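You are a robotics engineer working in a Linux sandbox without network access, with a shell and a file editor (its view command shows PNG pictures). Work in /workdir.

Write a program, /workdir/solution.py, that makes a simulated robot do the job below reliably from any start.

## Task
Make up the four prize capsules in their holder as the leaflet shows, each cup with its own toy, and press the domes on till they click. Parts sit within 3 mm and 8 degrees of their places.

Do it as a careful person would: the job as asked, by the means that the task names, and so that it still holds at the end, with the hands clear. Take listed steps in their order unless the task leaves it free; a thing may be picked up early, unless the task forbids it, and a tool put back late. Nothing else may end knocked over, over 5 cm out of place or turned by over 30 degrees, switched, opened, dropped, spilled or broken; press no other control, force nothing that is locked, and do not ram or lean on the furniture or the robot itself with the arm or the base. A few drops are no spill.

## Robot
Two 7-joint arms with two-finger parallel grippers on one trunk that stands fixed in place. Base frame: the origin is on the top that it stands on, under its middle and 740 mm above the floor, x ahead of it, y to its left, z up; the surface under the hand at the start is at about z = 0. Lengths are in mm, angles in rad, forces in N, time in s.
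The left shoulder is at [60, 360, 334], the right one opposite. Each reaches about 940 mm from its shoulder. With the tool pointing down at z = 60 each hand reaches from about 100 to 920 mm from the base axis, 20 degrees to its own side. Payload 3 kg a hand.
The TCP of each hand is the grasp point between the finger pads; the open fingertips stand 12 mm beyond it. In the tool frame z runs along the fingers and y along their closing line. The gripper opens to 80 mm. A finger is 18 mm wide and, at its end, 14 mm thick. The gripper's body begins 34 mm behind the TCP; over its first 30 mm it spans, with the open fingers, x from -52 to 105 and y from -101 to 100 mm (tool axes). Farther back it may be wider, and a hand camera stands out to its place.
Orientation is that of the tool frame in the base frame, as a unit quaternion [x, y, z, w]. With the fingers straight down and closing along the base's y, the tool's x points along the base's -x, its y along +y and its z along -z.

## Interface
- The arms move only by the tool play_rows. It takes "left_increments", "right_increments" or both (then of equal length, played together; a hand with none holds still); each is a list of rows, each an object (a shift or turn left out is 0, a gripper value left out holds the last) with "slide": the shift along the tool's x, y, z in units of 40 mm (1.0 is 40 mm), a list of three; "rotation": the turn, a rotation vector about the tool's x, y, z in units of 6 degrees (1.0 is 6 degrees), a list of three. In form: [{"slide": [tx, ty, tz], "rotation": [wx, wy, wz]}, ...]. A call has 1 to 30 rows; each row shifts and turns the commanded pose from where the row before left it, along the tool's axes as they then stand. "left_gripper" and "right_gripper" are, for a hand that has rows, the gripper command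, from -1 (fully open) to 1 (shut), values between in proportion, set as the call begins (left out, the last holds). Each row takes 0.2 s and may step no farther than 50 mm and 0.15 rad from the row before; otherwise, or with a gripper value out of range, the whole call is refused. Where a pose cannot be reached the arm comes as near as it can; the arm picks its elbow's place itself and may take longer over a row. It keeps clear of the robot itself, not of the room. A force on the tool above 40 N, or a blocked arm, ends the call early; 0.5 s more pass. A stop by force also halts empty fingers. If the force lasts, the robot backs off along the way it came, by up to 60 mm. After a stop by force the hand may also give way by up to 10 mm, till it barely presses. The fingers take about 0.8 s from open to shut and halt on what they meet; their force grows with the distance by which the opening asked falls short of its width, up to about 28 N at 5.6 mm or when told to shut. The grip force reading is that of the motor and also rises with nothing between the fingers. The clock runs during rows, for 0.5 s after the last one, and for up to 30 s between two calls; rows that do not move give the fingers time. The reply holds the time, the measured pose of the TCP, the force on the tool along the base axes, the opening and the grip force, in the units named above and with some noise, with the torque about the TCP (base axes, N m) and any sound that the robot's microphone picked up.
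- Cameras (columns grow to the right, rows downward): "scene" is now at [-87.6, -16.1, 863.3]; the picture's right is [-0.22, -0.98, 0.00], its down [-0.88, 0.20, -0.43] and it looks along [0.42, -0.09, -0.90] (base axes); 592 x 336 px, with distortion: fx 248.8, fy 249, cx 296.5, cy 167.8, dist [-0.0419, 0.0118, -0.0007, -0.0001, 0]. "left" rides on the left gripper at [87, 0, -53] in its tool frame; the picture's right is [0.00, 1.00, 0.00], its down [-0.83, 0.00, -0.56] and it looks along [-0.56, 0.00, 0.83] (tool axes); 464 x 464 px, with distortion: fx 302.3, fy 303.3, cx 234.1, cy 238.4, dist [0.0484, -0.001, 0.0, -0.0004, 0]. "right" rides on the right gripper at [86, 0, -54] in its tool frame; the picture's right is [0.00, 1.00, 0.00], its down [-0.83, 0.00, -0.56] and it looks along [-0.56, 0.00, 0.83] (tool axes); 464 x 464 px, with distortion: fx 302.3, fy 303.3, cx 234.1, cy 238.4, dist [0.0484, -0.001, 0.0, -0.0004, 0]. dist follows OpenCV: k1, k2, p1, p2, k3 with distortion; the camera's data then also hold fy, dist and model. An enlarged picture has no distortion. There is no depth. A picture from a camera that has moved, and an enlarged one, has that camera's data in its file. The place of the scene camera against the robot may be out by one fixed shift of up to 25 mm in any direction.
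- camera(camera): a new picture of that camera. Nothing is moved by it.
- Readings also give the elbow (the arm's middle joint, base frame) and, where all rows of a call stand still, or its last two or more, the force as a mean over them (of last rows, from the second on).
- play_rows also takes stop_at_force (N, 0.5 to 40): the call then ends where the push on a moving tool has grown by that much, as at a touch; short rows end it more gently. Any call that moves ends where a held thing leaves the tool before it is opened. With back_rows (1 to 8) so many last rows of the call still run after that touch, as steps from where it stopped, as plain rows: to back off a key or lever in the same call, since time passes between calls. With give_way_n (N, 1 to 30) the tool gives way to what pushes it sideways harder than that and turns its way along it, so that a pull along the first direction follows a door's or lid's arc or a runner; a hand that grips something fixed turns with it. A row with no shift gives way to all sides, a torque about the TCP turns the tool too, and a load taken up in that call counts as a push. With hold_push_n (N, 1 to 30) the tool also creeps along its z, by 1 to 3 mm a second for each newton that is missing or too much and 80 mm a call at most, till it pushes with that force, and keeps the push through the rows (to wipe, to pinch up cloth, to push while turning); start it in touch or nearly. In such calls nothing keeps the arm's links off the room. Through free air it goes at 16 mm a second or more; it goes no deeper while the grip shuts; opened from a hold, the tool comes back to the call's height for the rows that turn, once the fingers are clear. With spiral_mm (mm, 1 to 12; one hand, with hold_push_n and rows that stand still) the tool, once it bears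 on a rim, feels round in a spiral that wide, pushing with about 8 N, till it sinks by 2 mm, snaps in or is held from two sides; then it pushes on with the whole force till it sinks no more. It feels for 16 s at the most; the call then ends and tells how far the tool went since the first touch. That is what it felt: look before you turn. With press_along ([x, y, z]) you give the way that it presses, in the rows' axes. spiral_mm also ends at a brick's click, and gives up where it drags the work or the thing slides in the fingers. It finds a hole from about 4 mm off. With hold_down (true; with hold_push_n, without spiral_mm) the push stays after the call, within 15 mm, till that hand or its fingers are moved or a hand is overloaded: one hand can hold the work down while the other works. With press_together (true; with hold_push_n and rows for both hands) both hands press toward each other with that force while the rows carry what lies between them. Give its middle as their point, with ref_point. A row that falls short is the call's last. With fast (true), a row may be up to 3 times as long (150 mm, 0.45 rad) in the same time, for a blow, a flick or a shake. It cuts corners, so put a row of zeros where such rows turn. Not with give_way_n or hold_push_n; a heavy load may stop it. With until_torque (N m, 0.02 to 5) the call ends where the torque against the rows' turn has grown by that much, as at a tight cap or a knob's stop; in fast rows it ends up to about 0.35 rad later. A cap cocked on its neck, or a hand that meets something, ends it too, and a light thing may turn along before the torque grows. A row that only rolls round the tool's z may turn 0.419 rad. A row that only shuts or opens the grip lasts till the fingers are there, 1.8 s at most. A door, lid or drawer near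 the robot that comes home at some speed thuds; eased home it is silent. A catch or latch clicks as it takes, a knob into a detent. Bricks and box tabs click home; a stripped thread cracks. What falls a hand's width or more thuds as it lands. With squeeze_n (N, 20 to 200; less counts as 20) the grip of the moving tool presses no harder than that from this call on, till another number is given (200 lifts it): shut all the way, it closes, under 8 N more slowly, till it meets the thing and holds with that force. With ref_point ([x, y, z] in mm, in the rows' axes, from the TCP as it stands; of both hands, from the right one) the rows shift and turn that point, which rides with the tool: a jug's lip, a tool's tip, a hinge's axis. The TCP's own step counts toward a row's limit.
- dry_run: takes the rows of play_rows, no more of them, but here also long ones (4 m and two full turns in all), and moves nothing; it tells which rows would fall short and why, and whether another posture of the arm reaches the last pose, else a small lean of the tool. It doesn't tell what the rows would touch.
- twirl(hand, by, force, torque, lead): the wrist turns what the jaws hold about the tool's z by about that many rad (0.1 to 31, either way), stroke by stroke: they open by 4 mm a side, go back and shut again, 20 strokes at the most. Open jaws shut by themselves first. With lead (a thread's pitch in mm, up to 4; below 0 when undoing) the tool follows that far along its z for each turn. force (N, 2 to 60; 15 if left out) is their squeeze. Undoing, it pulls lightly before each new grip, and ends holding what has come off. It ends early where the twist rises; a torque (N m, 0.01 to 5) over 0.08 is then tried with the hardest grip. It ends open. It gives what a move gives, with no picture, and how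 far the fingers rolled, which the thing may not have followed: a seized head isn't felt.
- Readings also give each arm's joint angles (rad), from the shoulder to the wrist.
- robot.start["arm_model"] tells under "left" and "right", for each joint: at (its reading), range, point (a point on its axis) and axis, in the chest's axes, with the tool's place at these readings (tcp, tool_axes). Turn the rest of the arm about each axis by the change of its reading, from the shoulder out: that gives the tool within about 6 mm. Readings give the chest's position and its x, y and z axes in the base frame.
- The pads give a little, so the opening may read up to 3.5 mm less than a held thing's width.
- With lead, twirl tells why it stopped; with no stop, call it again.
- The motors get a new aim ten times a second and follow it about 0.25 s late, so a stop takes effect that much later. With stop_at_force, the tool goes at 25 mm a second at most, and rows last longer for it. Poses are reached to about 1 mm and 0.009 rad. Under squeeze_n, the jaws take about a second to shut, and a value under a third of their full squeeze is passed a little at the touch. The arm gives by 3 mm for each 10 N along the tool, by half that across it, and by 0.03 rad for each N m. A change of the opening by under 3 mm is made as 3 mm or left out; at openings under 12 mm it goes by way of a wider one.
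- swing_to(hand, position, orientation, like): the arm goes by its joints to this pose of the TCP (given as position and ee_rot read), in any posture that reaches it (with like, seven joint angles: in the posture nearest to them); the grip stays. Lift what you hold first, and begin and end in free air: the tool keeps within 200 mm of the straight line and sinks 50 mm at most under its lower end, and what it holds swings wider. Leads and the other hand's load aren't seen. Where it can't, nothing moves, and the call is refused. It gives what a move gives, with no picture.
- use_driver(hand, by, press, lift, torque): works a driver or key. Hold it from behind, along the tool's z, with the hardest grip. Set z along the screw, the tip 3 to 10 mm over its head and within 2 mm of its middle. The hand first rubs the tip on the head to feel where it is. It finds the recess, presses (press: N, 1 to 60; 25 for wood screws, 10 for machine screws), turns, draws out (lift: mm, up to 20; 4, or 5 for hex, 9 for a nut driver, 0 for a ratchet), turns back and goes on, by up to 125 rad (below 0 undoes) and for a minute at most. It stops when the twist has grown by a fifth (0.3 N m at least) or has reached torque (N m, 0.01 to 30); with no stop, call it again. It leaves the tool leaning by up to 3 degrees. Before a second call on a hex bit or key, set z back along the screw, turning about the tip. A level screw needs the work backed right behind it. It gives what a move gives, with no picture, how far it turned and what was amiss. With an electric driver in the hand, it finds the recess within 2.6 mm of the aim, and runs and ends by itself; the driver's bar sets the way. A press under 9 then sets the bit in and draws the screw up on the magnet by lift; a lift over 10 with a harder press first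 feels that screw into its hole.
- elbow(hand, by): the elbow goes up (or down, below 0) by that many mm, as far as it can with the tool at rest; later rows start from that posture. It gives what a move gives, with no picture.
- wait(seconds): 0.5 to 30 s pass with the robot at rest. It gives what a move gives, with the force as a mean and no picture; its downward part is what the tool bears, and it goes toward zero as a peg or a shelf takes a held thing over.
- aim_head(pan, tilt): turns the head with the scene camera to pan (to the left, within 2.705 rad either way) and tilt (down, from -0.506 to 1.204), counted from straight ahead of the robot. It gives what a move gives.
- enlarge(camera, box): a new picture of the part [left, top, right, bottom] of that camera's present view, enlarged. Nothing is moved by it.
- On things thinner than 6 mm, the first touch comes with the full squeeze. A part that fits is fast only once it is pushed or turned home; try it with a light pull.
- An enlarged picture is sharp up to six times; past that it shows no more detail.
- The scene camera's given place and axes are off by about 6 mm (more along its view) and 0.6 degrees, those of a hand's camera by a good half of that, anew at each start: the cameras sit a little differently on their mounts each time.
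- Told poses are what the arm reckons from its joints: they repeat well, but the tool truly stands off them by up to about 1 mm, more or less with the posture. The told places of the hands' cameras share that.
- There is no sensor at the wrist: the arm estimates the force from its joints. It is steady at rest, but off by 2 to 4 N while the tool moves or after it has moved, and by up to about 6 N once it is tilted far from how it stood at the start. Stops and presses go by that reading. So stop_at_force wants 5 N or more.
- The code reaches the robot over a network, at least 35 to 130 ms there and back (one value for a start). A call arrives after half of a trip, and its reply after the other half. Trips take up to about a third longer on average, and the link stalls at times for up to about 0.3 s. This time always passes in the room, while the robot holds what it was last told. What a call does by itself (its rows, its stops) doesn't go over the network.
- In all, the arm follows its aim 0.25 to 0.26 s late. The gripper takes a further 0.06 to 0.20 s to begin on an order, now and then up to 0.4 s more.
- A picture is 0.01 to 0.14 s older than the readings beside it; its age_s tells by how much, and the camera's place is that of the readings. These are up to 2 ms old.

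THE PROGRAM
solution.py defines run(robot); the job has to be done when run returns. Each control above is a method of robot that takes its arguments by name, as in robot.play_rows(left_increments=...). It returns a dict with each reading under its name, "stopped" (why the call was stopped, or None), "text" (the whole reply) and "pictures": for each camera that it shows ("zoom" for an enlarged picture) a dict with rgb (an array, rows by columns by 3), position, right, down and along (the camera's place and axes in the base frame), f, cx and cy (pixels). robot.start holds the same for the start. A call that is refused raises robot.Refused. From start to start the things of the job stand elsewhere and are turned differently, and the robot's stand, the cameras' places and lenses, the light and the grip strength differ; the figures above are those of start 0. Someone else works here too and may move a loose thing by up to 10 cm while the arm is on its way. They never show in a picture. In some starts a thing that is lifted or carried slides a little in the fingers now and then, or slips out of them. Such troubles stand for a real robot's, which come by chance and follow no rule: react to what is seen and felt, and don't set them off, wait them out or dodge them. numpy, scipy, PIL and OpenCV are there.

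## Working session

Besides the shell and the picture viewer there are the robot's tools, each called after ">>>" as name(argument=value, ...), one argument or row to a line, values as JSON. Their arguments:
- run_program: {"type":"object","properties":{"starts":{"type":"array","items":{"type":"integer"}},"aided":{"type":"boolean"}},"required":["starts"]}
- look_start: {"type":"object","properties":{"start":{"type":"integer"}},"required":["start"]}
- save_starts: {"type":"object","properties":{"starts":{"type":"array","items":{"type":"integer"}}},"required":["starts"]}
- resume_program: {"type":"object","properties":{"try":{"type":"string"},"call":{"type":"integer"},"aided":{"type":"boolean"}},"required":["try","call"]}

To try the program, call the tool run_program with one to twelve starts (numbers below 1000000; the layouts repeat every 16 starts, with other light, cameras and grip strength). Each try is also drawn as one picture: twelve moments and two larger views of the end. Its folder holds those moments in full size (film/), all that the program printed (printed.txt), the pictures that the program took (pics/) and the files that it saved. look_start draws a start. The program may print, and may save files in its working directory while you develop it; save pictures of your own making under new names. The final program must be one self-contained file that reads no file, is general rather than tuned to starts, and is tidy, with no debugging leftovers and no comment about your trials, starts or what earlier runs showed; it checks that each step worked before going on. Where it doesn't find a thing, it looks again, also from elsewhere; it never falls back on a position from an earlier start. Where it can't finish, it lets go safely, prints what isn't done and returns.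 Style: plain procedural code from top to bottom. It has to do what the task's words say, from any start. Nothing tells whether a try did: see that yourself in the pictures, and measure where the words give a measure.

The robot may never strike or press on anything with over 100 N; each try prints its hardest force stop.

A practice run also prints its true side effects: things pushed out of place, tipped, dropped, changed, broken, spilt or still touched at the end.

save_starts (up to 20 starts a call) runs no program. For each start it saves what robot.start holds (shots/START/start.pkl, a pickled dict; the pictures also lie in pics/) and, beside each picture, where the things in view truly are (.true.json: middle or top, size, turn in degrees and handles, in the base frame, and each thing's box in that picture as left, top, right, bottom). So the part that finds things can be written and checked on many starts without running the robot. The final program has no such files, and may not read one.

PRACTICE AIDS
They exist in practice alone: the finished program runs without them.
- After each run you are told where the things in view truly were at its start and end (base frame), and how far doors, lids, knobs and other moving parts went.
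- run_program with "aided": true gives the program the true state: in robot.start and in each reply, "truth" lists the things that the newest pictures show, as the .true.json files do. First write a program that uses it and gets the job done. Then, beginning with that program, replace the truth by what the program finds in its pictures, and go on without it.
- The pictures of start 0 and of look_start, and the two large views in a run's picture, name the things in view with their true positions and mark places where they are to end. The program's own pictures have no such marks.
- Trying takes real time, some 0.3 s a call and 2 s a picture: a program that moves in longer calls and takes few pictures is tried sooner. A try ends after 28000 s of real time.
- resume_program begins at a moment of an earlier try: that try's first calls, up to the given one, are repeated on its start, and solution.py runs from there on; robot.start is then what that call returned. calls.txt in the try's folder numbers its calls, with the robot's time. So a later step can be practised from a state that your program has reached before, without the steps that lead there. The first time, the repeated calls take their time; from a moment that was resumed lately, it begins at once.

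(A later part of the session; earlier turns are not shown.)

```bash
cd /workdir && ls && cat mk.sh && wc -l src/* && cat src/10_head.py src/20_kin.py src/30_move.py
```

```text
__pycache__
ba.py
build.sh
dev_calls.py
devlib.py
dv.py
e10.py
e11.py
e12.py
e13.py
e14.py
e15.py
e16.py
e17.py
e18.py
e19.py
e2.py
e20.py
e21.py
e22.py
e23.py
e24.py
e25.py
e3.py
e4.py
e5.py
e6.py
e7.py
e8.py
e9.py
ed.py
fix2_left.npy
fix2_right.npy
fix_left.npy
fix_right.npy
mk.sh
mont.py
p.py
pics
prof.py
prof2.py
prof3.py
runs
shots
sm.py
solution.py
src
src_bak40
src_bak49
start0
t_a.py
t_all.py
t_band.py
t_cal.py
t_col.py
t_err.py
t_err2.py
t_eye.py
t_face.py
t_find.py
t_hard.py
t_held.py
t_hid.py
t_kin.py
t_kin2.py
t_lean.py
t_map.py
t_mos.py
t_near.py
t_near2.py
t_probe.py
t_probe2.py
t_prof.py
t_r2.py
t_reach.py
t_ref.py
t_route.py
t_sight.py
t_sw.py
t_thru.py
t_toy.py
t_x.py
tab.py
tmp.png
tmp_tail.py
tr.sh
v_.py
vis.py
#!/bin/bash
cat src/[0-8]*.py src/dev_trace.py "$@" > solution.py; python3 -m py_compile solution.py
   95 src/10_head.py
  214 src/20_kin.py
  177 src/30_move.py
  123 src/40_see.py
  131 src/50_find.py
  184 src/55_measure.py
  134 src/60_survey.py
  405 src/70_handle.py
  106 src/80_job.py
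   66 src/dev_trace.py
 1635 total
"""Make up four prize capsules in their holder as the leaflet shows.

The head camera finds the parts and reads the leaflet. Each hand's camera is calibrated on the
holder and then measures every part before the grip, in the grip and in its place.
Lengths are in mm and angles in rad, in the base frame unless a name says otherwise.
"""
from collections import namedtuple
from itertools import permutations, product

import cv2
import numpy as np
from scipy import ndimage
from scipy.optimize import least_squares, linear_sum_assignment
from scipy.spatial.transform import Rotation

HANDS = ("left", "right")
UP = np.array([0.0, 0.0, 1.0])
TURNS = np.radians(np.arange(-180, 180, 15))
LEANS = ((0.15, 2), (0.3, 3), (0.42, 4), (0.54, 5), (0.42, 10), (0.42, 16))    # with how far the TCP stays short
TIP = 12.0                  # the fingertips stand this far beyond the TCP

TABLE = np.array([112.0, 135.0, 150.0])     # colour of the table's top in white light
SHEET = (420, 297)                          # width and height of the leaflet
SHEET_LEAN = 0.47                           # how far it leans back
PITCH = 80.0                                # from seat to seat
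FLOOR = 12.0                                # height of a seat's floor
RIM = 38.0                                  # height of a seated cup's rim
OFF, ASKEW = 1.3, np.radians(4)             # how far off and askew a part may be left

# Pale round bands: radius, height over the thing's foot, half width, half height, and the sides
# (-1 inner, 1 outer) that show as edges.
BANDS = {"seat": (29.75, 21.3, 1.75, 0.0, (-1, 1)),
         "cup": (21.7, 26.0, 0.5, 0.0, (-1,)),
         "dome": (26.35, 1.5, 0.05, 1.45, (-1, 1))}

CUPS = ("pink cup", "blue cup", "orange cup", "purple cup")
TOYS = ("doll", "cat", "chick", "frog")
HUES = {"pink cup": (338, 15), "blue cup": (220, 16), "orange cup": (21, 13), "purple cup": (268, 22),
        "doll": (2, 13), "chick": (48, 14), "frog": (118, 38)}      # middle and spread in degrees

# Each kind of part: its radius and height, the level of its foot in the holder, the TCP's height over
# its foot in the grip, the fingers' opening there, and by how much that may differ.
Size = namedtuple("Size", "radius height level grip width play")
SIZES = {"cup": Size(26, 26, FLOOR, 24.0, 49.0, 4.5), "dome": Size(26.5, 32, 34.0, 13.5, 48.5, 4.5),
         "doll": Size(13, 31, 16.0, 34.5, 20.0, 4.5), "cat": Size(12, 35, 16.0, 35.0, 21.5, 4.5),
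         "chick": Size(13, 32, 16.0, 35.0, 18.0, 4.5), "frog": Size(13, 31, 16.0, 31.3, 23.0, 4.5),
         "lying": Size(17, 26, 0.0, 20.0, 27.0, 10.0)}

# A toy's eyes: half their distance, their height, and how far they lie before its axis.
EYES = {"doll": (3.76, 21.5, 12.8), "cat": (4.69, 25.4, 10.6), "chick": (4.21, 26.7, 7.8), "frog": (5.94, 29.7, 7.4)}

# A toy's rough shape: its radius at the foot, at each further fifth of its height, and at the top.
PROFILES = {"doll": (8.5, 12.8, 13.3, 12.6, 10.9, 5.5), "cat": (10, 12.3, 12.4, 11, 10.5, 3),
            "chick": (9, 12.9, 13.2, 10.5, 10.3, 4), "frog": (11.7, 13, 13, 12.8, 9.5, 8.5)}
LYING = {"doll": 1.83, "cat": 1.6, "chick": 1.87, "frog": 1.62}     # how far it has tipped when it lies

# The opening at which fingers just over the cup's rim centre a toy without squeezing it.
NUDGE_GAPS = {"doll": 22.0, "cat": 23.5, "chick": 20.0, "frog": 22.5}

now = {}                    # the robot, its newest readings and its arm models
world = {}                  # what has been found: holder, leaflet, parts, camera corrections


class Stuck(Exception):
    """A step can't be done."""


def wrap(angle):
    return (angle + np.pi) % (2 * np.pi) - np.pi


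def heading(angle):
    return np.array([np.cos(angle), np.sin(angle)])


def bearing(vector):
    return np.arctan2(vector[1], vector[0])


def at(xy, z):
    return np.array([xy[0], xy[1], z], float)


def apart(a, b):
    """Distance of two points as seen from above."""
    return float(np.hypot(a[0] - b[0], a[1] - b[1]))


def kind_of(name):
    return name.split()[-1]


def other(hand):
    return HANDS[1 - HANDS.index(hand)]


# ---------------------------------------------------------------- the arms' geometry

def pointing_down(yaw, lean=0.0):
    """Tool orientation with the fingers down, or leaning forward, and the hand's camera looking along `yaw`."""
    return Rotation.from_euler("z", yaw) * Rotation.from_euler("y", np.pi - lean)


def read_arm_models(start):
    chest, axes = np.array(start["chest position"]), np.array(start["chest axes"])
    for hand in HANDS:
        model = start["arm_model"][hand]
        now[hand] = {"at": np.array(model["at"]), "range": np.array(model["range"]),
                     "point": chest + np.array(model["point"]) @ axes,
                     "axis": np.array(model["axis"]) @ axes,
                     "tcp": chest + np.array(model["tcp"]) @ axes,
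                     "tool": (np.array(model["tool_axes"]) @ axes).T, "load": 0.0}


def shoulder(hand):
    return now[hand]["point"][1]


def joints(hand):
    return np.array(now[hand + "_joint angles"])


def position(hand):
    return np.array(now[hand + "_position"])


def orientation(hand):
    return Rotation.from_quat(now[hand + "_ee_rot"])


def yaw_of(hand):
    return bearing(-orientation(hand).as_matrix()[:, 0])


def forward(hand, postures):
    """For each posture: its joints' points and axes, the TCP and the tool's axes."""
    arm, postures = now[hand], np.atleast_2d(postures)
    turn, shift = np.tile(np.eye(3), (len(postures), 1, 1)), np.zeros((len(postures), 3))
    points, axes = [], []
    for point, axis, angles in zip(arm["point"], arm["axis"], (postures - arm["at"]).T):
        points.append(turn @ point + shift)
        axes.append(turn @ axis)
        turn = turn @ Rotation.from_rotvec(angles[:, None] * axis).as_matrix()
        shift = points[-1] - turn @ point
    return np.stack(points, 1), np.stack(axes, 1), turn @ arm["tcp"] + shift, turn @ arm["tool"]


def reach_down(hand, seeds, target, slant=(0, 0), upright=300.0, rounds=30):
    """Bend each seed, its forearm roll kept, till the tool points down at `target`.

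    `slant` is the level part of the fingers' direction; `upright` weighs it against the TCP's place.
    """
    postures, free = np.array(seeds, float), [0, 1, 2, 3, 5]
    for _ in range(rounds):
        points, axes, tcp, tool = forward(hand, postures)
        error = np.hstack([target - tcp, upright * (slant - tool[:, :2, 2])])
        slope = np.concatenate([np.cross(axes, tcp[:, None] - points),
                                upright * np.cross(axes, tool[:, None, :, 2])[..., :2]], 2)[:, free]
        normal = slope @ slope.transpose(0, 2, 1) + 100 * np.eye(5)
        step = np.linalg.solve(normal, slope @ error[..., None])[..., 0]
        postures[:, free] += step / np.maximum(1, np.abs(step).max(1) / 0.3)[:, None]
    return postures, (np.linalg.norm(error, axis=1) < 1.5) & (tool[:, 2, 2] < 0)


def rolled_to(hand, postures, yaws):
    """The postures with the last joint set so that the hand has these yaws."""
    postures = np.array(postures, float)
    _, axes, _, tool = forward(hand, postures)
    behind = -(heading(yaws).T[..., None] * tool[:, :2]).sum(1)
    turn = bearing(behind.T) * np.sign((axes[:, 6] * tool[:, :, 2]).sum(1))
    middle = now[hand]["range"][6].mean()
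    postures[:, 6] = middle + wrap(postures[:, 6] + turn - middle)
    return postures


def joint_margin(hand, postures):
    limits = now[hand]["range"]
    return np.minimum(postures - limits[:, 0], limits[:, 1] - postures)


def plain_posture(hand, direction):
    """Elbow up and wrist straight, with the arm turned to `direction`."""
    return np.array([direction * np.sign(now[hand]["axis"][0][2]), 0.2, 0, 2.3, 0, 0.64, 0])


def parked_posture(hand, facing):
    """The hand high at its own side, and the shoulder leaning away from `facing`, narrow side on."""
    aside = 0.45 * np.sign(shoulder(hand)[1])
    sense = np.sign(now[hand]["axis"][0][2])
    turn = wrap(aside - facing)
    return np.array([sense * facing, -0.25, sense * turn, 1.85 + 0.25 * np.cos(turn), 0, 1.29, 0])


# ---------------------------------------------------------------- clearance

MAST = np.vstack([[0, 0, -20, 56], np.linspace([0, 0, 20, 35], [0, 0, 80, 35], 4),
                  np.linspace([-5, 0, 110, 30], [-110, 0, 860, 36], 24)])
PALM = ([[0, y, z, 31] for y in (-74, -37, 0, 37, 74) for z in (-64, -90)]
        + [[-32, 0, -66, 26], [87, 0, -56, 24], [55, 0, -80, 18], [0, 0, -135, 45]])


def hand_balls(tcp, tool, gap, load=0.0):
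    """Balls (x, y, z, radius) that cover the hand and a load that hangs so far below the TCP."""
    fingers = [[x, side * (gap / 2 + out), z, radius] for side in (-1, 1)
               for x, out, z, radius in ((-3, 7, 4, 8), (3, 7, 4, 8), (0, 15, -18, 14))]
    balls = np.array(fingers + PALM + [[0, 0, load - 26, 26]] * bool(load), float)
    middles = tcp[:, None] + balls[:, :3] @ tool.transpose(0, 2, 1)
    return np.concatenate([middles, np.broadcast_to(balls[:, 3:], (len(tcp), len(balls), 1))], 2)


def arm_balls(hand, postures):
    """Balls that cover the arm's stand, with room to spare, its upper arm and its forearm, for each posture."""
    points, axes, tcp, tool = forward(hand, postures)
    top, elbow, wrist = points[:, 1], points[:, 3], points[:, 5]
    foot, bulge = top * [1, 1, 0], -np.sign(shoulder(hand)[1]) * axes[:, 5]
    back = axes[:, 4] * np.sign(((elbow - wrist) * axes[:, 4]).sum(1))[:, None]
    stand = [(foot + 20 * UP, foot + 100 * UP, 103), (foot + 150 * UP, top, 84),
             (top - 80 * axes[:, 1], top + 80 * axes[:, 1], 79)]
    upper = [(top, points[:, 2], 60), (elbow - 58 * axes[:, 3], elbow + 58 * axes[:, 3], 55),
             (wrist + 50 * bulge + 180 * back, elbow, 52)]
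    lower = [(wrist, wrist + 80 * bulge, 52), (wrist + 95 * bulge + 50 * back, wrist + 75 * bulge + 150 * back, 25),
             (tcp - 245 * tool[:, :, 2], tcp - 160 * tool[:, :, 2], 46)]

    def strung(rods):
        return np.stack([np.column_stack([a + share * (b - a), np.full(len(a), radius)])
                         for a, b, radius in rods for share in np.linspace(0, 1, 5)], 1)

    return strung(stand), strung(upper), strung(lower)


def outer_balls(hand, postures, gap, load=0.0):
    """Balls that cover the forearm and the hand, for each posture."""
    return np.concatenate([arm_balls(hand, postures)[2], hand_balls(*forward(hand, postures)[2:], gap, load)], 1)


def between(balls, others):
    """The least gap between two sets of balls, for each pose."""
    middles = np.linalg.norm(balls[:, :, None, :3] - others[:, None, :, :3], axis=3)
    return (middles - balls[:, :, None, 3] - others[:, None, :, 3]).min((1, 2))


def robot_clearance(hand, postures, idle_posture):
    """How far the arm stays from the mast, its own stand and the other arm."""
    stand, upper, lower = arm_balls(hand, postures)
    palm = hand_balls(*forward(hand, postures)[2:], 80)
    idle = np.concatenate([*arm_balls(other(hand), idle_posture), MAST[None],
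                           hand_balls(*forward(other(hand), idle_posture)[2:], 80)], 1)
    return np.minimum(between(np.concatenate([upper, lower, palm], 1), idle),
                      between(np.concatenate([lower, palm], 1), stand))


def leaflet_clearance(balls):
    if "leaflet" not in world:
        return np.full(len(balls), np.inf)
    foot, across, upward = world["leaflet"]
    offset = balls[..., :3] - foot
    outside = np.maximum.reduce([offset @ np.cross(across, upward), offset[..., 2] - SHEET[1] * upward[2],
                                 np.abs(offset @ across) - SHEET[0] / 2])
    return (outside - balls[..., 3]).min(1)


def post_clearance(balls, posts):
    """How far the balls stay from upright cylinders (x, y, radius, height)."""
    if not len(posts):
        return np.full(len(balls), np.inf)
    posts = np.array(posts, float)
    beside = np.linalg.norm(balls[:, :, None, :2] - posts[:, :2], axis=3) - posts[:, 2]
    above = balls[:, :, None, 2] - posts[:, 3]
    return (np.hypot(np.maximum(beside, 0), np.maximum(above, 0)) - balls[:, :, None, 3]).min((1, 2))


def ways_to(hand, spot, low, high, yaws, gap, posts, lean=0.0):
    """Ways for a hand to come down on `spot` from TCP height `high` to `low`, best first.

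    A hand that leans takes only one yaw.
    """
    direction = bearing(spot - shoulder(hand)[:2])
    seeds = [plain_posture(hand, direction) + [-swivel, 0, swivel, 0, roll, 0, 0]
             for roll in (0, -0.6, 0.6, -1.2, 1.2, -1.7, 1.7, -2.1, 2.1, -2.5, 2.5, -2.7, 2.7)
             for swivel in (0, -0.7, 0.7)]
    slant = np.sin(lean) * heading(yaws[0])
    tops, top_ok = reach_down(hand, seeds, at(spot, high), slant)
    bottoms, bottom_ok = reach_down(hand, tops, at(spot, low), slant)
    margin = np.minimum(joint_margin(hand, tops), joint_margin(hand, bottoms))[:, :6].min(1)
    elbow = np.minimum(forward(hand, tops)[0][:, 3, 2], forward(hand, bottoms)[0][:, 3, 2])
    cost = (np.abs(tops[:, 4]) + 0.3 * np.abs(tops[:, 2]) + 2 * np.abs(tops - bottoms).max(1)
            + 12 * np.maximum(0, 0.2 - margin) + 3 * np.maximum(0, 0.2 - tops[:, 5])
            + 2 * np.maximum(0, 1.1 - tops[:, 3]))
    usable = np.flatnonzero(top_ok & bottom_ok & (margin > 0.03) & (elbow > 350))
    kept = []
    for index in usable[np.argsort(cost[usable])]:
        if len(kept) < 10 and all(np.abs(tops[index] - tops[k]).max() > 0.2 for k in kept):
            kept.append(index)
    facing = bearing(spot - shoulder(other(hand))[:2])
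    idle = parked_posture(other(hand), facing)
    ways = []
    for index in kept:
        top, bottom = (rolled_to(hand, np.tile(q[index], (len(yaws), 1)), yaws) for q in (tops, bottoms))
        roll = np.minimum(joint_margin(hand, top), joint_margin(hand, bottom))[:, 6]
        own = np.minimum(robot_clearance(hand, top, idle), robot_clearance(hand, bottom, idle))
        balls = outer_balls(hand, bottom, gap)
        sheet, things = leaflet_clearance(balls), post_clearance(balls, posts)
        total = (cost[index] + 3 * np.maximum(0, 0.6 - roll) + 0.08 * np.maximum(0, 30 - own)
                 + 0.05 * np.maximum(0, 40 - sheet) + 0.25 * np.maximum(0, 10 - things))
        fits = (roll > 0.15) & (np.abs(top[:, 6] - bottom[:, 6]) < 2) & (own > 2) & (sheet > 5) & (things > 0)
        fits &= ((balls[..., 2] - balls[..., 3] > 4) | (balls[..., 3] < 16)).all(1)     # only fingers near the table
        ways += [{"hand": hand, "target": at(spot, high), "yaw": yaws[k], "lean": lean, "short": 0, "posture": top[k],
                  "facing": facing, "cost": total[k], "own": own[k]} for k in np.flatnonzero(fits)]
    return sorted(ways, key=lambda way: way["cost"])

# ---------------------------------------------------------------- moving

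def take_aim_from_readings(hand):
    now[hand]["aim"] = (position(hand), orientation(hand))


def call(name, **arguments):
    """Use one of the robot's controls and keep its readings."""
    reply = getattr(now["robot"], name)(**arguments)
    now.update({key: value for key, value in reply.items() if key != "pictures"})
    now["clicks"] += "snap" in reply["text"] or "click" in reply["text"]
    if reply["stopped"]:
        trace("STOPPED", name, reply["stopped"])
        for hand in HANDS:
            take_aim_from_readings(hand)
    return reply


def rows_between(start, end, pace):
    """Rows along the straight line between two poses, none longer than `pace`."""
    shift, turn = end[0] - start[0], (start[1].inv() * end[1]).as_rotvec()
    count = int(np.ceil(max(np.linalg.norm(shift) / pace, np.linalg.norm(turn) / 0.14, 1e-6)))
    return [{"slide": ((start[1] * Rotation.from_rotvec(turn * k / count)).inv().apply(shift) / count / 40).tolist(),
             "rotation": (turn / count / np.radians(6)).tolist()} for k in range(count)]


def move(hand, *targets, turn=None, pace=25.0, **options):
    """Go through the targets in straight lines. Tells whether the hand got to the last."""
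    pose, rows = now[hand]["aim"], []
    for target in targets:
        goal = (np.array(target, float), pose[1] if turn is None else turn)
        rows += rows_between(pose, goal, pace)
        pose = goal
    for first in range(0, len(rows), 29):
        reply = call("play_rows", **{hand + "_increments": rows[first:first + 29] + [{}]}, **options)
        if reply["stopped"] or "out of reach" in reply["text"]:
            take_aim_from_readings(hand)
            return False
    now[hand]["aim"] = (0.65 * pose[0] + 0.35 * position(hand), pose[1])
    return True


def sink(hand, depth, **options):
    """Go straight down by so much, or up, whatever bears on the hand. Tells whether it wasn't stopped."""
    place, turn = now[hand]["aim"]
    going = move(hand, place - depth * UP, **options)
    if going:
        now[hand]["aim"] = (place - depth * UP, turn)
    return going


def set_fingers(hand, gap, **options):
    call("play_rows", **{hand + "_increments": [{}] * 7, hand + "_gripper": max(1 - gap / 40, -1)}, **options)
    return now[hand + "_finger_gap"]


def clearances(hand, postures):
    """For each posture: the gaps to the robot, to the leaflet and to what stands on the table."""
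    balls = outer_balls(hand, postures, 80, now[hand]["load"])
    return np.column_stack([robot_clearance(hand, postures, joints(other(hand))), leaflet_clearance(balls),
                            post_clearance(balls, skyline())])


def swing_margin(hand, start, end, needed):
    """By how much a swing between two postures beats the needed gaps, keeps near its chord and keeps a load upright."""
    postures = np.linspace(start, end, 14)
    _, _, tcp, tool = forward(hand, postures)
    stray = np.linalg.norm(tcp - np.linspace(tcp[0], tcp[-1], 14), axis=1).max()
    sag = tcp[[0, -1], 2].min() - tcp[:, 2].min()
    tilts = np.arccos(np.clip(-tool[:, 2, 2], -1, 1)) * bool(now[hand]["load"])
    upright = max(0.52, tilts[0] + 0.1, tilts[-1] + 0.1) - tilts.max()
    return min((clearances(hand, postures) - needed).min(), 160 - stray, 40 - sag, 100 * upright)


def swing(hand, posture, target=None, turn=None):
    """One swing by the joints to a posture. Tells whether the robot took it."""
    _, _, tcp, tool = forward(hand, posture)
    target = tcp[0] if target is None else target
    turn = Rotation.from_matrix(tool[0]) if turn is None else turn
    try:
        reply = call("swing_to", hand=hand, position=target.tolist(), orientation=turn.as_quat().tolist(),
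                     like=posture.tolist())
    except now["robot"].Refused as refusal:
        trace("refused", refusal)
        return False
    trace("swing", hand, np.round(target), np.round(posture, 2), joints(hand), reply["stopped"])
    if reply["stopped"] or np.linalg.norm(position(hand) - target) > 4:
        take_aim_from_readings(hand)
        return False
    now[hand]["aim"] = (target, turn)
    return True


def halfway_postures(hand, start, end, needed):
    """Clear postures about midway between two others, and how far out of the way each is."""
    ends, seed = forward(hand, [start, end])[2], (start + end) / 2
    outward = at(heading(bearing(ends.mean(0) - shoulder(hand))), 0)
    offsets = np.array([out * outward + rise * UP for rise in (4, 25, 80, 170) for out in (0, 50, -70, 130, -170)])
    postures = reach_down(hand, np.tile(seed, (len(offsets), 1)), ends.mean(0) + offsets,
                          upright=40 if now[hand]["load"] else 2, rounds=8)[0]
    postures = np.clip(postures, *(now[hand]["range"] + [0.03, -0.03]).T)
    clear = (clearances(hand, postures) - needed).min(1) > 0
    return postures[clear], np.linalg.norm(offsets[clear] * [0.5, 0.5, 1], axis=1)


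def route(hand, start, end, needed, splits=3):
    """The postures to swing through, as few and as low as leave the way clear; None if there are none."""
    if swing_margin(hand, start, end, needed) > 0:
        return [end]
    if not splits:
        return None
    middles, detours = halfway_postures(hand, start, end, needed)
    scores = [min(swing_margin(hand, start, middle, needed), swing_margin(hand, middle, end, needed), 0)
              - 0.15 * detour for middle, detour in zip(middles, detours)]
    for index in np.argsort(scores)[::-1][:2]:
        first = route(hand, start, middles[index], needed, splits - 1)
        second = first and route(hand, middles[index], end, needed, splits - 1)
        if second:
            return first + second
    return None


def open_postures(hand, ends):
    """Plain postures ahead of the shoulder, from which most others can be reached."""
    side, top = np.sign(shoulder(hand)[1]), shoulder(hand)
    directions = [side * np.clip(side * bearing(tcp - top), -0.8, 0.5) for tcp in forward(hand, ends)[2]]
    return [reach_down(hand, [plain_posture(hand, direction)], at(top[:2] + reach * heading(direction), height))[0][0]
            for reach, height in ((370, 170), (440, 380)) for direction in directions + [0.4 * side]]


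def find_route(hand, start, end):
    """A route between two postures, direct or else by way of a plain posture; None if there is none."""
    needed = np.minimum(clearances(hand, [start, end]).min(0) - [3, 3, 4], [12, 30, 15])
    stops = route(hand, start, end, needed)
    for hub in [] if stops else open_postures(hand, [start, end]):
        first = route(hand, start, hub, needed)
        second = first and route(hand, hub, end, needed)
        if second:
            return first + second
    return stops


def in_stages(hand, start, end):
    """The postures along a swing at which to pause: with a load, the forearm may roll only a little in each."""
    return np.linspace(start, end, 2 + int(abs(end[4] - start[4]) / 0.45) * bool(now[hand]["load"]))[1:]


def travel(hand, posture, target=None, turn=None):
    """Swing along a clear route to a posture. Tells whether the hand got there."""
    stops = find_route(hand, joints(hand), posture)
    if not stops:
        trace("route None")
        return False
    stops = [stage for start, end in zip([joints(hand)] + stops, stops) for stage in in_stages(hand, start, end)]
    trace("route", len(stops))
    return all(swing(hand, via) for via in stops[:-1]) and swing(hand, posture, target, turn)


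def park(hand, facing):
    posture = parked_posture(hand, facing)
    return np.abs(joints(hand) - posture).max() < 0.25 or travel(hand, posture)


def take_way(way):
    """Get the other arm out of the way, and bring the hand to the way's target in its posture."""
    hand = way["hand"]
    idle = joints(other(hand))
    in_the_way = position(other(hand))[2] < 300 or robot_clearance(hand, way["posture"], idle)[0] < min(60, way["own"])
    return ((not in_the_way or park(other(hand), way["facing"]))
            and travel(hand, way["posture"], way["target"], pointing_down(way["yaw"], way["lean"])))


def take_nearest(ways):
    """Take one of these ways that is good and near the arm's posture. Gives it, or None."""
    ways = sorted(ways, key=lambda way: way["cost"] + 0.3 * np.abs(way["posture"] - joints(way["hand"])).max())
    return next((way for way in ways[:21:3] if take_way(way)), None)
```

```bash
cd /workdir && cat src/70_handle.py
```

```text
# ---------------------------------------------------------------- getting hold of a part
# A part is a dict: its name, its size, its seat's number, the place of its foot, for a toy the way it
# faces, the yaws at which a grip has failed, and the spots to which no arm has found a way.

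def seat_foot(part):
    return at(seats_of(world["holder"])[part["seat"]], part["size"].level)


def hover_height(part):
    """The TCP's height from which a hand looks at the part and comes down on it."""
    return part["foot"][2] + part["size"].grip + 46


def grip_point(part, yaw, lean, short):
    """Where the TCP is in the grip. A leaning hand keeps its fingertips off the table."""
    return part["foot"] + at(-short * heading(yaw), max(part["size"].grip, 13.5 + 8 * lean))


def carry_plans(part, tried):
    """Plans, best first: a way to the part, not near a yaw in `tried`, and the ways on to its seat.

    A toy's two yaws differ by the turn that it needs, and best show its face to the camera.
    """
    size, foot, seat, front = part["size"], part["foot"], seat_foot(part), world["holder"][2]
    onward = front if part["face"] is None else part["face"] + np.pi
    plans = []
    for hand in HANDS:
        picks = ways_to(hand, foot[:2], foot[2] + size.grip, hover_height(part), onward + TURNS, size.width + 20,
                        posts_around(foot))
        drops = ways_to(hand, seat[:2], seat[2] + size.grip, max(*world["tops"], 36) + size.grip + 10, front + TURNS,
                        size.width + 10, posts_around(seat))
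        for pick in picks:
            aside = abs(wrap(pick["yaw"] - onward))
            fitting = [drop for drop in drops if part["face"] is None
                       or abs(wrap(pick["yaw"] - onward - drop["yaw"] + front)) < 0.01]
            if fitting and all(abs(wrap(pick["yaw"] - yaw)) > 1.5 for yaw in tried):
                changes = np.abs([drop["posture"] - pick["posture"] for drop in fitting])
                costs = (np.array([drop["cost"] + 0.3 * abs(wrap(drop["yaw"] - front)) for drop in fitting])
                         + 0.25 * changes.max(1) + 0.4 * changes[:, 4])
                cost = (pick["cost"] + costs.min() + 0.25 * np.abs(pick["posture"] - joints(hand)).max()
                        + 0.5 * (position(other(hand))[2] < 300)
                        + (part["face"] is not None) * (0.8 * min(aside, 1) + 2.5 * (aside > 0.9))
                        + 3 * sum(abs(wrap(pick["yaw"] - yaw)) < 0.5 for yaw in part["failed"]))
                plans.append((cost, pick, [fitting[index] for index in costs.argsort()]))
    return [plan[1:] for plan in sorted(plans, key=lambda plan: plan[0])]


def ways_in_stance(part, yaws, lean, short):
    """Both hands' ways to the part at these yaws, leaning so much and with the TCP so far short of its axis."""
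    point, gap, posts = grip_point(part, yaws[0], lean, short), part["size"].width + 20, posts_around(part["foot"])
    return [dict(way, short=short) for hand in HANDS
            for way in ways_to(hand, point[:2], point[2], hover_height(part), np.array(yaws), gap, posts, lean)]


def any_ways(part):
    """Ways to the part with any yaw, or with the hand leaning away from the nearest pillar or seat; best first."""
    tall = pillars() + [(*seat, 32) for seat in seats_of(world["holder"])]
    facing = bearing(min(tall, key=lambda post: apart(post, part["foot"]) - post[2])[:2] - part["foot"][:2])
    stances = [(TURNS, 0, 0)] + [([facing + aside], lean, short) for aside in (0, -0.35, 0.35)
                                 for lean, short in LEANS if short < part["size"].radius]
    return sorted((way for stance in stances for way in ways_in_stance(part, *stance)),
                  key=lambda way: way["cost"] + 3 * way["lean"] + 0.15 * way["short"])


def measure(hand, part, reach, level=False):
    """Look closely within `reach` of the part's place. Tells whether it was measured there.

    With `level`, a cup's or dome's height is measured too.
    """
    kind, foot = kind_of(part["name"]), part["foot"]
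    if kind in TOYS:
        found = find_face(look(hand, foot + EYES[kind][1] * UP, 36 + 2 * reach), kind, foot, reach)
        if found:
            part["foot"], part["face"] = found
        trace_part("face", part, found is not None)
        return found is not None
    view = look(hand, foot + BANDS[kind][1] * UP, 62 + 2 * reach)
    found, _, share = measure_band(view, kind, foot, reach, free=(2 * level, 0))
    clear = share > (0.5 if level else 0.3)
    if clear:
        part["foot"] = found
    trace_part("band", part, share)
    return clear


def sight(hand, part):
    """From above, find the part on the table anew. Tells whether it is about there."""
    name, view = part["name"], look(hand)
    if name == "dome":
        spot, _, score = measure_band(view, name, at(part["foot"], 0), 35)
    else:
        score, _, spot = next(found for found in find_parts([view], part["foot"], (150, 150)) if found[1] == name)
    trace("sight", name, score, spot[:2] - part["foot"][:2])
    forget(part["foot"])
    if score < 0.5:
        return False
    if name in TOYS:
        spot = fit_toy(name, [toy_outline(view, spot)], spot)[1]
    if apart(spot, part["foot"]) > 10:
        part["face"] = None
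    if part["face"] is None:
        part["foot"] = at(spot, 0)
    note_parts([(1, name, part["foot"][:2])])
    return True


def come_over(part):
    """Bring a hand over the part, ready to grip it. Gives the plan, or None if the part has to be found anew."""
    tried = []
    for _ in range(8):
        plans = carry_plans(part, tried if part["face"] is None else [])
        pick, drops = next((plan for plan in plans[:24:3] if take_way(plan[0])), (None, None))
        if not pick:
            if not (part["name"] in TOYS and stand_up(part)):
                bring_out(part)
            return None
        hand, planned = pick["hand"], part["face"]
        if part["foot"][2] < 6 and not sight(hand, part):
            return None
        if apart(part["foot"], pick["target"]) > 25:
            tried = []
            continue
        measured = measure(hand, part, 9)
        if part["name"] not in TOYS:
            if not measured:
                forget(part["foot"])
            return (pick, drops) if measured else None
        if planned is not None and part["face"] is not None and abs(wrap(part["face"] - planned)) < 0.2:
            return dict(pick, yaw=pick["yaw"] + wrap(part["face"] - planned)), drops
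        tried.append(pick["yaw"])
    return None


def holds(hand, part):
    return abs(now[hand + "_finger_gap"] - part["size"].width) < part["size"].play


def in_hand(hand, part):
    """The part's foot in the tool's frame, and how its face is turned against the hand."""
    turn = None if part["face"] is None else wrap(part["face"] - yaw_of(hand))
    return orientation(hand).inv().apply(part["foot"] - position(hand)), turn


def follow(hand, part, hold):
    """Set the part's place from the hand that holds it."""
    part["foot"] = position(hand) + orientation(hand).apply(hold[0])
    part["face"] = None if hold[1] is None else wrap(yaw_of(hand) + hold[1])


def rise(hand, height):
    for _ in range(3):
        if position(hand)[2] > height or move(hand, at(now[hand]["aim"][0], height), pace=12):
            return


def let_go(hand, part):
    """Open the fingers, at first only a little, so that they don't kick the part, and lift them clear."""
    set_fingers(hand, now[hand + "_finger_gap"] + (1.6 if part["name"] in TOYS else 2.5))
    set_fingers(hand, part["size"].width + part["size"].play + 8)
    now[hand]["load"] = 0.0
    rise(hand, hover_height(part))


def take_up(part, way):
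    """Grip the part and lift it. Gives its hold in the hand, or None."""
    hand, stance = way["hand"], (way["yaw"], way["lean"], way["short"])
    level, top, point = part["foot"][2], hover_height(part), grip_point(part, *stance)
    set_fingers(hand, part["size"].width + 20)
    if move(hand, at(point, top), turn=pointing_down(way["yaw"], way["lean"])):
        move(hand, point, pace=12, stop_at_force=10)
    there = np.linalg.norm(position(hand) - point) < 3
    if there and not way["lean"] and part["size"] != SIZES["lying"]:
        there = measure(hand, part, 5, level=True) or part["name"] in TOYS
    if there and apart(grip_point(part, *stance), position(hand)) < 3:
        set_fingers(hand, 0, squeeze_n=20)
        trace("gripped", now[hand + "_finger_gap"], position(hand) - point)
        if holds(hand, part):
            forget(part["foot"])
            offset, turn = in_hand(hand, part)
            now[hand]["load"] = point[2] - level
            rise(hand, top)
            return offset * [1, 0, 1], turn
    trace("NOTE grip failed", part["name"], there, now[hand + "_finger_gap"], position(hand) - point)
    part["foot"][2] = level
    part["failed"].append(way["yaw"])
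    let_go(hand, part)
    return None


# ---------------------------------------------------------------- awkward parts

def free_spots(place):
    """Spots on the table where a hand has room on all its sides, the nearest to `place` first."""
    spots = level_grid((300, 0), (180, 460), 20, 0.0).reshape(-1, 3)
    near, far = (np.column_stack([spots + height * UP, np.full(len(spots), radius)])[:, None]
                 for height, radius in ((10, 55), (80, 120)))
    room = np.minimum.reduce([post_clearance(near, posts_around(np.zeros(2))), post_clearance(far, pillars()),
                              leaflet_clearance(far)])
    return sorted(spots[room > 0], key=lambda spot: apart(spot, place))


def put_aside(hand, part, lean):
    """Set the held part on a free spot of the table, with the hand leaning so much, or else where it is."""
    low = now[hand]["load"]
    if holds(hand, part):
        take_nearest([way for spot in free_spots(position(hand))[:60:10] for yaw in TURNS[::3, None]
                      for way in ways_to(hand, spot[:2], low, low + 60, yaw, 60, posts_around(spot), lean)])
        trace("ASIDE", position(hand), joints(hand), now[hand + "_finger_gap"])
    if holds(hand, part):
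        if move(hand, at(now[hand]["aim"][0], low + 8), pace=12, stop_at_force=10):
            sink(hand, 8, pace=5, stop_at_force=8)
        note_parts([(1, part["name"], position(hand)[:2])])
    part["foot"] = at(position(hand), 0)
    let_go(hand, part)


def bring_out(part):
    """Move a part that an upright hand can't take, or can't see from its front, to a free spot."""
    way, planned = next((way for way in any_ways(part)[:30:3] if take_way(way)), None), part["foot"]
    if not way:
        trace("NOTE no way", part["foot"])
        part["shunned"].append(planned)
        return
    trace("BRING OUT", part["name"], way["hand"], way["lean"], way["short"], way["own"], part["foot"])
    if part["size"] != SIZES["lying"]:
        if not sight(way["hand"], part) or apart(part["foot"], planned) > 7:
            return
        measure(way["hand"], part, 9)
    if take_up(part, way):
        put_aside(way["hand"], part, way["lean"])


def toy_pose(part):
    """Look at a toy on the table from three sides. Gives its x, y, tilt and its head's bearing, or None."""
    name, ways, outlines = part["name"], viewing_ways(part["foot"], 30, 110), []
    while len(outlines) < 3 and (way := take_nearest(ways)):
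        if not outlines and not sight(way["hand"], part):
            return None
        outlines.append(toy_outline(look(way["hand"], at(part["foot"], 14), 110), part["foot"]))
        ways = [later for later in ways if abs(wrap(later["yaw"] - way["yaw"])) > 1.2]
    if len(outlines) < 2:
        return None
    starts = [(0, 0)] + [(tilt, toward) for tilt in (LYING[name], 2.7) for toward in TURNS[::6]]
    fits = [fit_toy(name, outlines, part["foot"], *start) for start in starts]
    trace_part("POSE", part, [(round(cost, 2), np.round(np.degrees(pose[2:]))) for cost, pose in sorted(fits, key=lambda fit: fit[0])[:5:2] + fits[:1]])
    return min(fits, key=lambda fit: fit[0])[1]


def stand_up(part):
    """If a toy has toppled, take it with a leaning hand and set it down leaning the other way. Tells whether it had."""
    pose = toy_pose(part) if part["foot"][2] < 6 else None
    if pose is None or abs(pose[2]) < 0.5:
        return False
    lying = dict(part, size=SIZES["lying"], foot=at(pose, 0), face=None)
    ways = [way for lean in (0.48, 0.25, 0) for way in ways_in_stance(lying, [pose[3] + np.pi], lean, 4)]
    way = take_nearest([dict(way, cost=way["cost"] - 30 * way["lean"]) for way in ways])
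    if not way:
        bring_out(lying)
    elif take_up(lying, way):
        now[way["hand"]]["load"] = 26.0
        put_aside(way["hand"], lying, -1.05)
    return True


# ---------------------------------------------------------------- putting a part in its place

def carry(hand, part, drops):
    """Bring the held part over its seat. Tells whether it got there in the hand."""
    return any(holds(hand, part) and take_way(drop) for drop in drops[:15:3]) and holds(hand, part)


def place_for(hand, part):
    """Where the hand's camera shows that the part's foot belongs: a cup in its seat's ring, a dome on
    its cup, and a toy midway between the middles of both."""
    kind, goal = kind_of(part["name"]), seat_foot(part)
    view, shifts = look(hand, at(goal, 25), 80), []
    for band in {"cup": ["seat"], "dome": ["cup"]}.get(kind, ["seat", "cup"]):
        foot = at(goal, FLOOR if band == "cup" else 0)
        found, _, share = measure_band(view, band, foot, 4, free=(3 * (kind == "dome"), 0))
        trace("under", band, found - foot, share)
        if share > 0.25:
            shifts.append(found - foot)
    return goal + np.mean(shifts, 0) if shifts else goal


def measure_held(hand, part, hold):
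    """The part's hold as the hand's camera shows it now."""
    kind = kind_of(part["name"])
    follow(hand, part, hold)
    before = dict(part)  # dev
    if kind in TOYS:
        measure(hand, part, 5)
        trace("held", orientation(hand).inv().apply(part["foot"] - before["foot"]), before["face"] and np.degrees(wrap(part["face"] - before["face"])))
    else:
        view = look(hand, part["foot"] + BANDS[kind][1] * UP, 70)
        squash = 0.73 if kind == "cup" else max(0, 51 - now[hand + "_finger_gap"]) / 2
        found, lean, share = measure_band(view, kind, part["foot"], 4, free=(3, 0.1), squash=squash)
        trace("held (3, 0.1)", squash, orientation(hand).inv().apply(found - part["foot"]), lean * 57, share)
        slid = share > 0.75 and np.linalg.norm(found - part["foot"]) > 1.8
        if slid or (kind == "dome" and share > 0.45):
            part["foot"] = found
    trace_part("over", part, 0)
    return in_hand(hand, part)


def line_up(hand, hold, goal, yaw, within):
    """Bring the held part's foot to `goal`. The arm follows no tiny step, so it comes at it anew in short hops."""
    target = goal - pointing_down(yaw).apply(hold[0])
    move(hand, target, turn=pointing_down(yaw), pace=8, stop_at_force=10)
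    for hop in range(14):
        miss = apart(goal, position(hand) + orientation(hand).apply(hold[0]))
        trace("line up", miss, position(hand)[2] - target[2])
        if miss < within * (1 + hop / 14) or now["stopped"]:
            break
        move(hand, target + at(2 * heading(2.4 * hop), 4), target, pace=5)
    return not now["stopped"]


def set_down(hand, part, hold):
    """From over its seat, put the held part in its place and let go.

    A dome is let go just over the cup's rim: pushed on in the grip, it would jolt the cup and shift the toy.
    """
    kind, yaw = kind_of(part["name"]), yaw_of(hand)
    if kind == "dome":
        line_up(hand, hold, at(seat_foot(part), RIM + 16), yaw, 5)
    goal = place_for(hand, part)
    hold = measure_held(hand, part, hold)
    if hold[1] is not None:
        yaw = world["holder"][2] + np.pi - hold[1]
    ready = 25.0 if kind == "cup" else RIM + 4
    if line_up(hand, hold, at(goal, ready), yaw, 0.35 if kind == "dome" else 0.6):
        depths = {"cup": ready - goal[2] - 0.3, "dome": ready - goal[2] - 5.3}
        sink(hand, depths.get(kind, now[hand]["aim"][0][2] - TIP - RIM - 1.5), pace=5, stop_at_force=8)
    follow(hand, part, hold)
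    trace("down", part["foot"] - goal, now["stopped"], now[hand + "_finger_gap"])
    part["foot"][2] = part["size"].level
    world["tops"][part["seat"]] = part["size"].level + part["size"].height
    let_go(hand, part)


def dome_on_seat(hand, part):
    """Measure a dome on its cup. Gives how far it leans, or None if it isn't there."""
    foot = at(part["foot"], part["size"].level + 1.5)
    found, lean, share = measure_band(look(hand, foot, 76), "dome", foot, 7, free=(3, 0.1))
    trace("dome on seat", found - seat_foot(part), lean * 57, share)
    if share < 0.3:
        return None
    part["foot"] = found
    return np.linalg.norm(lean)


def press_home(hand, part):
    """Press a dome that lies level on its cup with shut fingers, harder each time. Tells whether it went home."""
    move(hand, part["foot"] + 53 * UP, pace=12)
    lean = dome_on_seat(hand, part)
    if lean is None or lean > 0.03 or part["foot"][2] > RIM - 1.4:
        trace("NOTE cocked")
        return False
    loose, clicks = part["foot"], now["clicks"]
    set_fingers(hand, 0)
    going = move(hand, loose + (part["size"].height + TIP + 3) * UP, pace=5, stop_at_force=10)
    unloaded = now[hand + "_wrist_force"][2]
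    for _ in range(10):
        if not going or now["clicks"] > clicks or now[hand + "_wrist_force"][2] - unloaded > 31:
            break
        going = sink(hand, 1.5)
        trace("press", position(hand) - loose, np.subtract(now[hand + "_wrist_force"], [0, 0, unloaded]), now["clicks"] - clicks)
    sink(hand, now[hand]["aim"][0][2] - loose[2] - 53, pace=4)
    set_fingers(hand, 70)
    seen = dome_on_seat(hand, part) is not None
    rise(hand, hover_height(part))
    trace("capsule", now["clicks"] > clicks, part["foot"] - loose)
    trace_seat(part["seat"])
    return now["clicks"] > clicks or (seen and part["foot"][2] < loose[2] - 0.9)


def askew(part):
    """How far a toy has to turn to face the holder's front."""
    return 0 if part["face"] is None else wrap(world["holder"][2] + np.pi - part["face"])


def set_right(hand, part, middle):
    """Turn a toy by turning its cup, or else push it to `middle` between half-shut fingers."""
    yaw = yaw_of(hand)
    if abs(askew(part)) > ASKEW:
        turn, low, gap = np.clip(askew(part), -0.7, 0.7), FLOOR + SIZES["cup"].grip, SIZES["cup"].width
    else:
        yaw += wrap(2 * (bearing(middle - part["foot"]) + np.pi / 2 - yaw)) / 2
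        turn, low, gap = 0, RIM + TIP + 1.3, NUDGE_GAPS[part["name"]]
    trace("SET RIGHT", part["name"], np.degrees(askew(part)), middle - part["foot"], np.degrees(yaw))
    set_fingers(hand, gap + 22)
    if (move(hand, at(middle, position(hand)[2]), turn=pointing_down(yaw))
            and move(hand, at(middle, low + 10), pace=12, stop_at_force=10)
            and move(hand, at(middle, low), pace=5, stop_at_force=8)):
        set_fingers(hand, gap + 4)
        set_fingers(hand, 0 if turn else gap)
        trace("nudged", now[hand + "_finger_gap"], position(hand) - middle, now[hand + "_grasp_force"])
        if turn and move(hand, now[hand]["aim"][0], turn=pointing_down(yaw + turn)):
            part["face"] = wrap(part["face"] + turn)
        set_fingers(hand, now[hand + "_finger_gap"] + 3)
        set_fingers(hand, gap + 12)
    rise(hand, hover_height(part))
```

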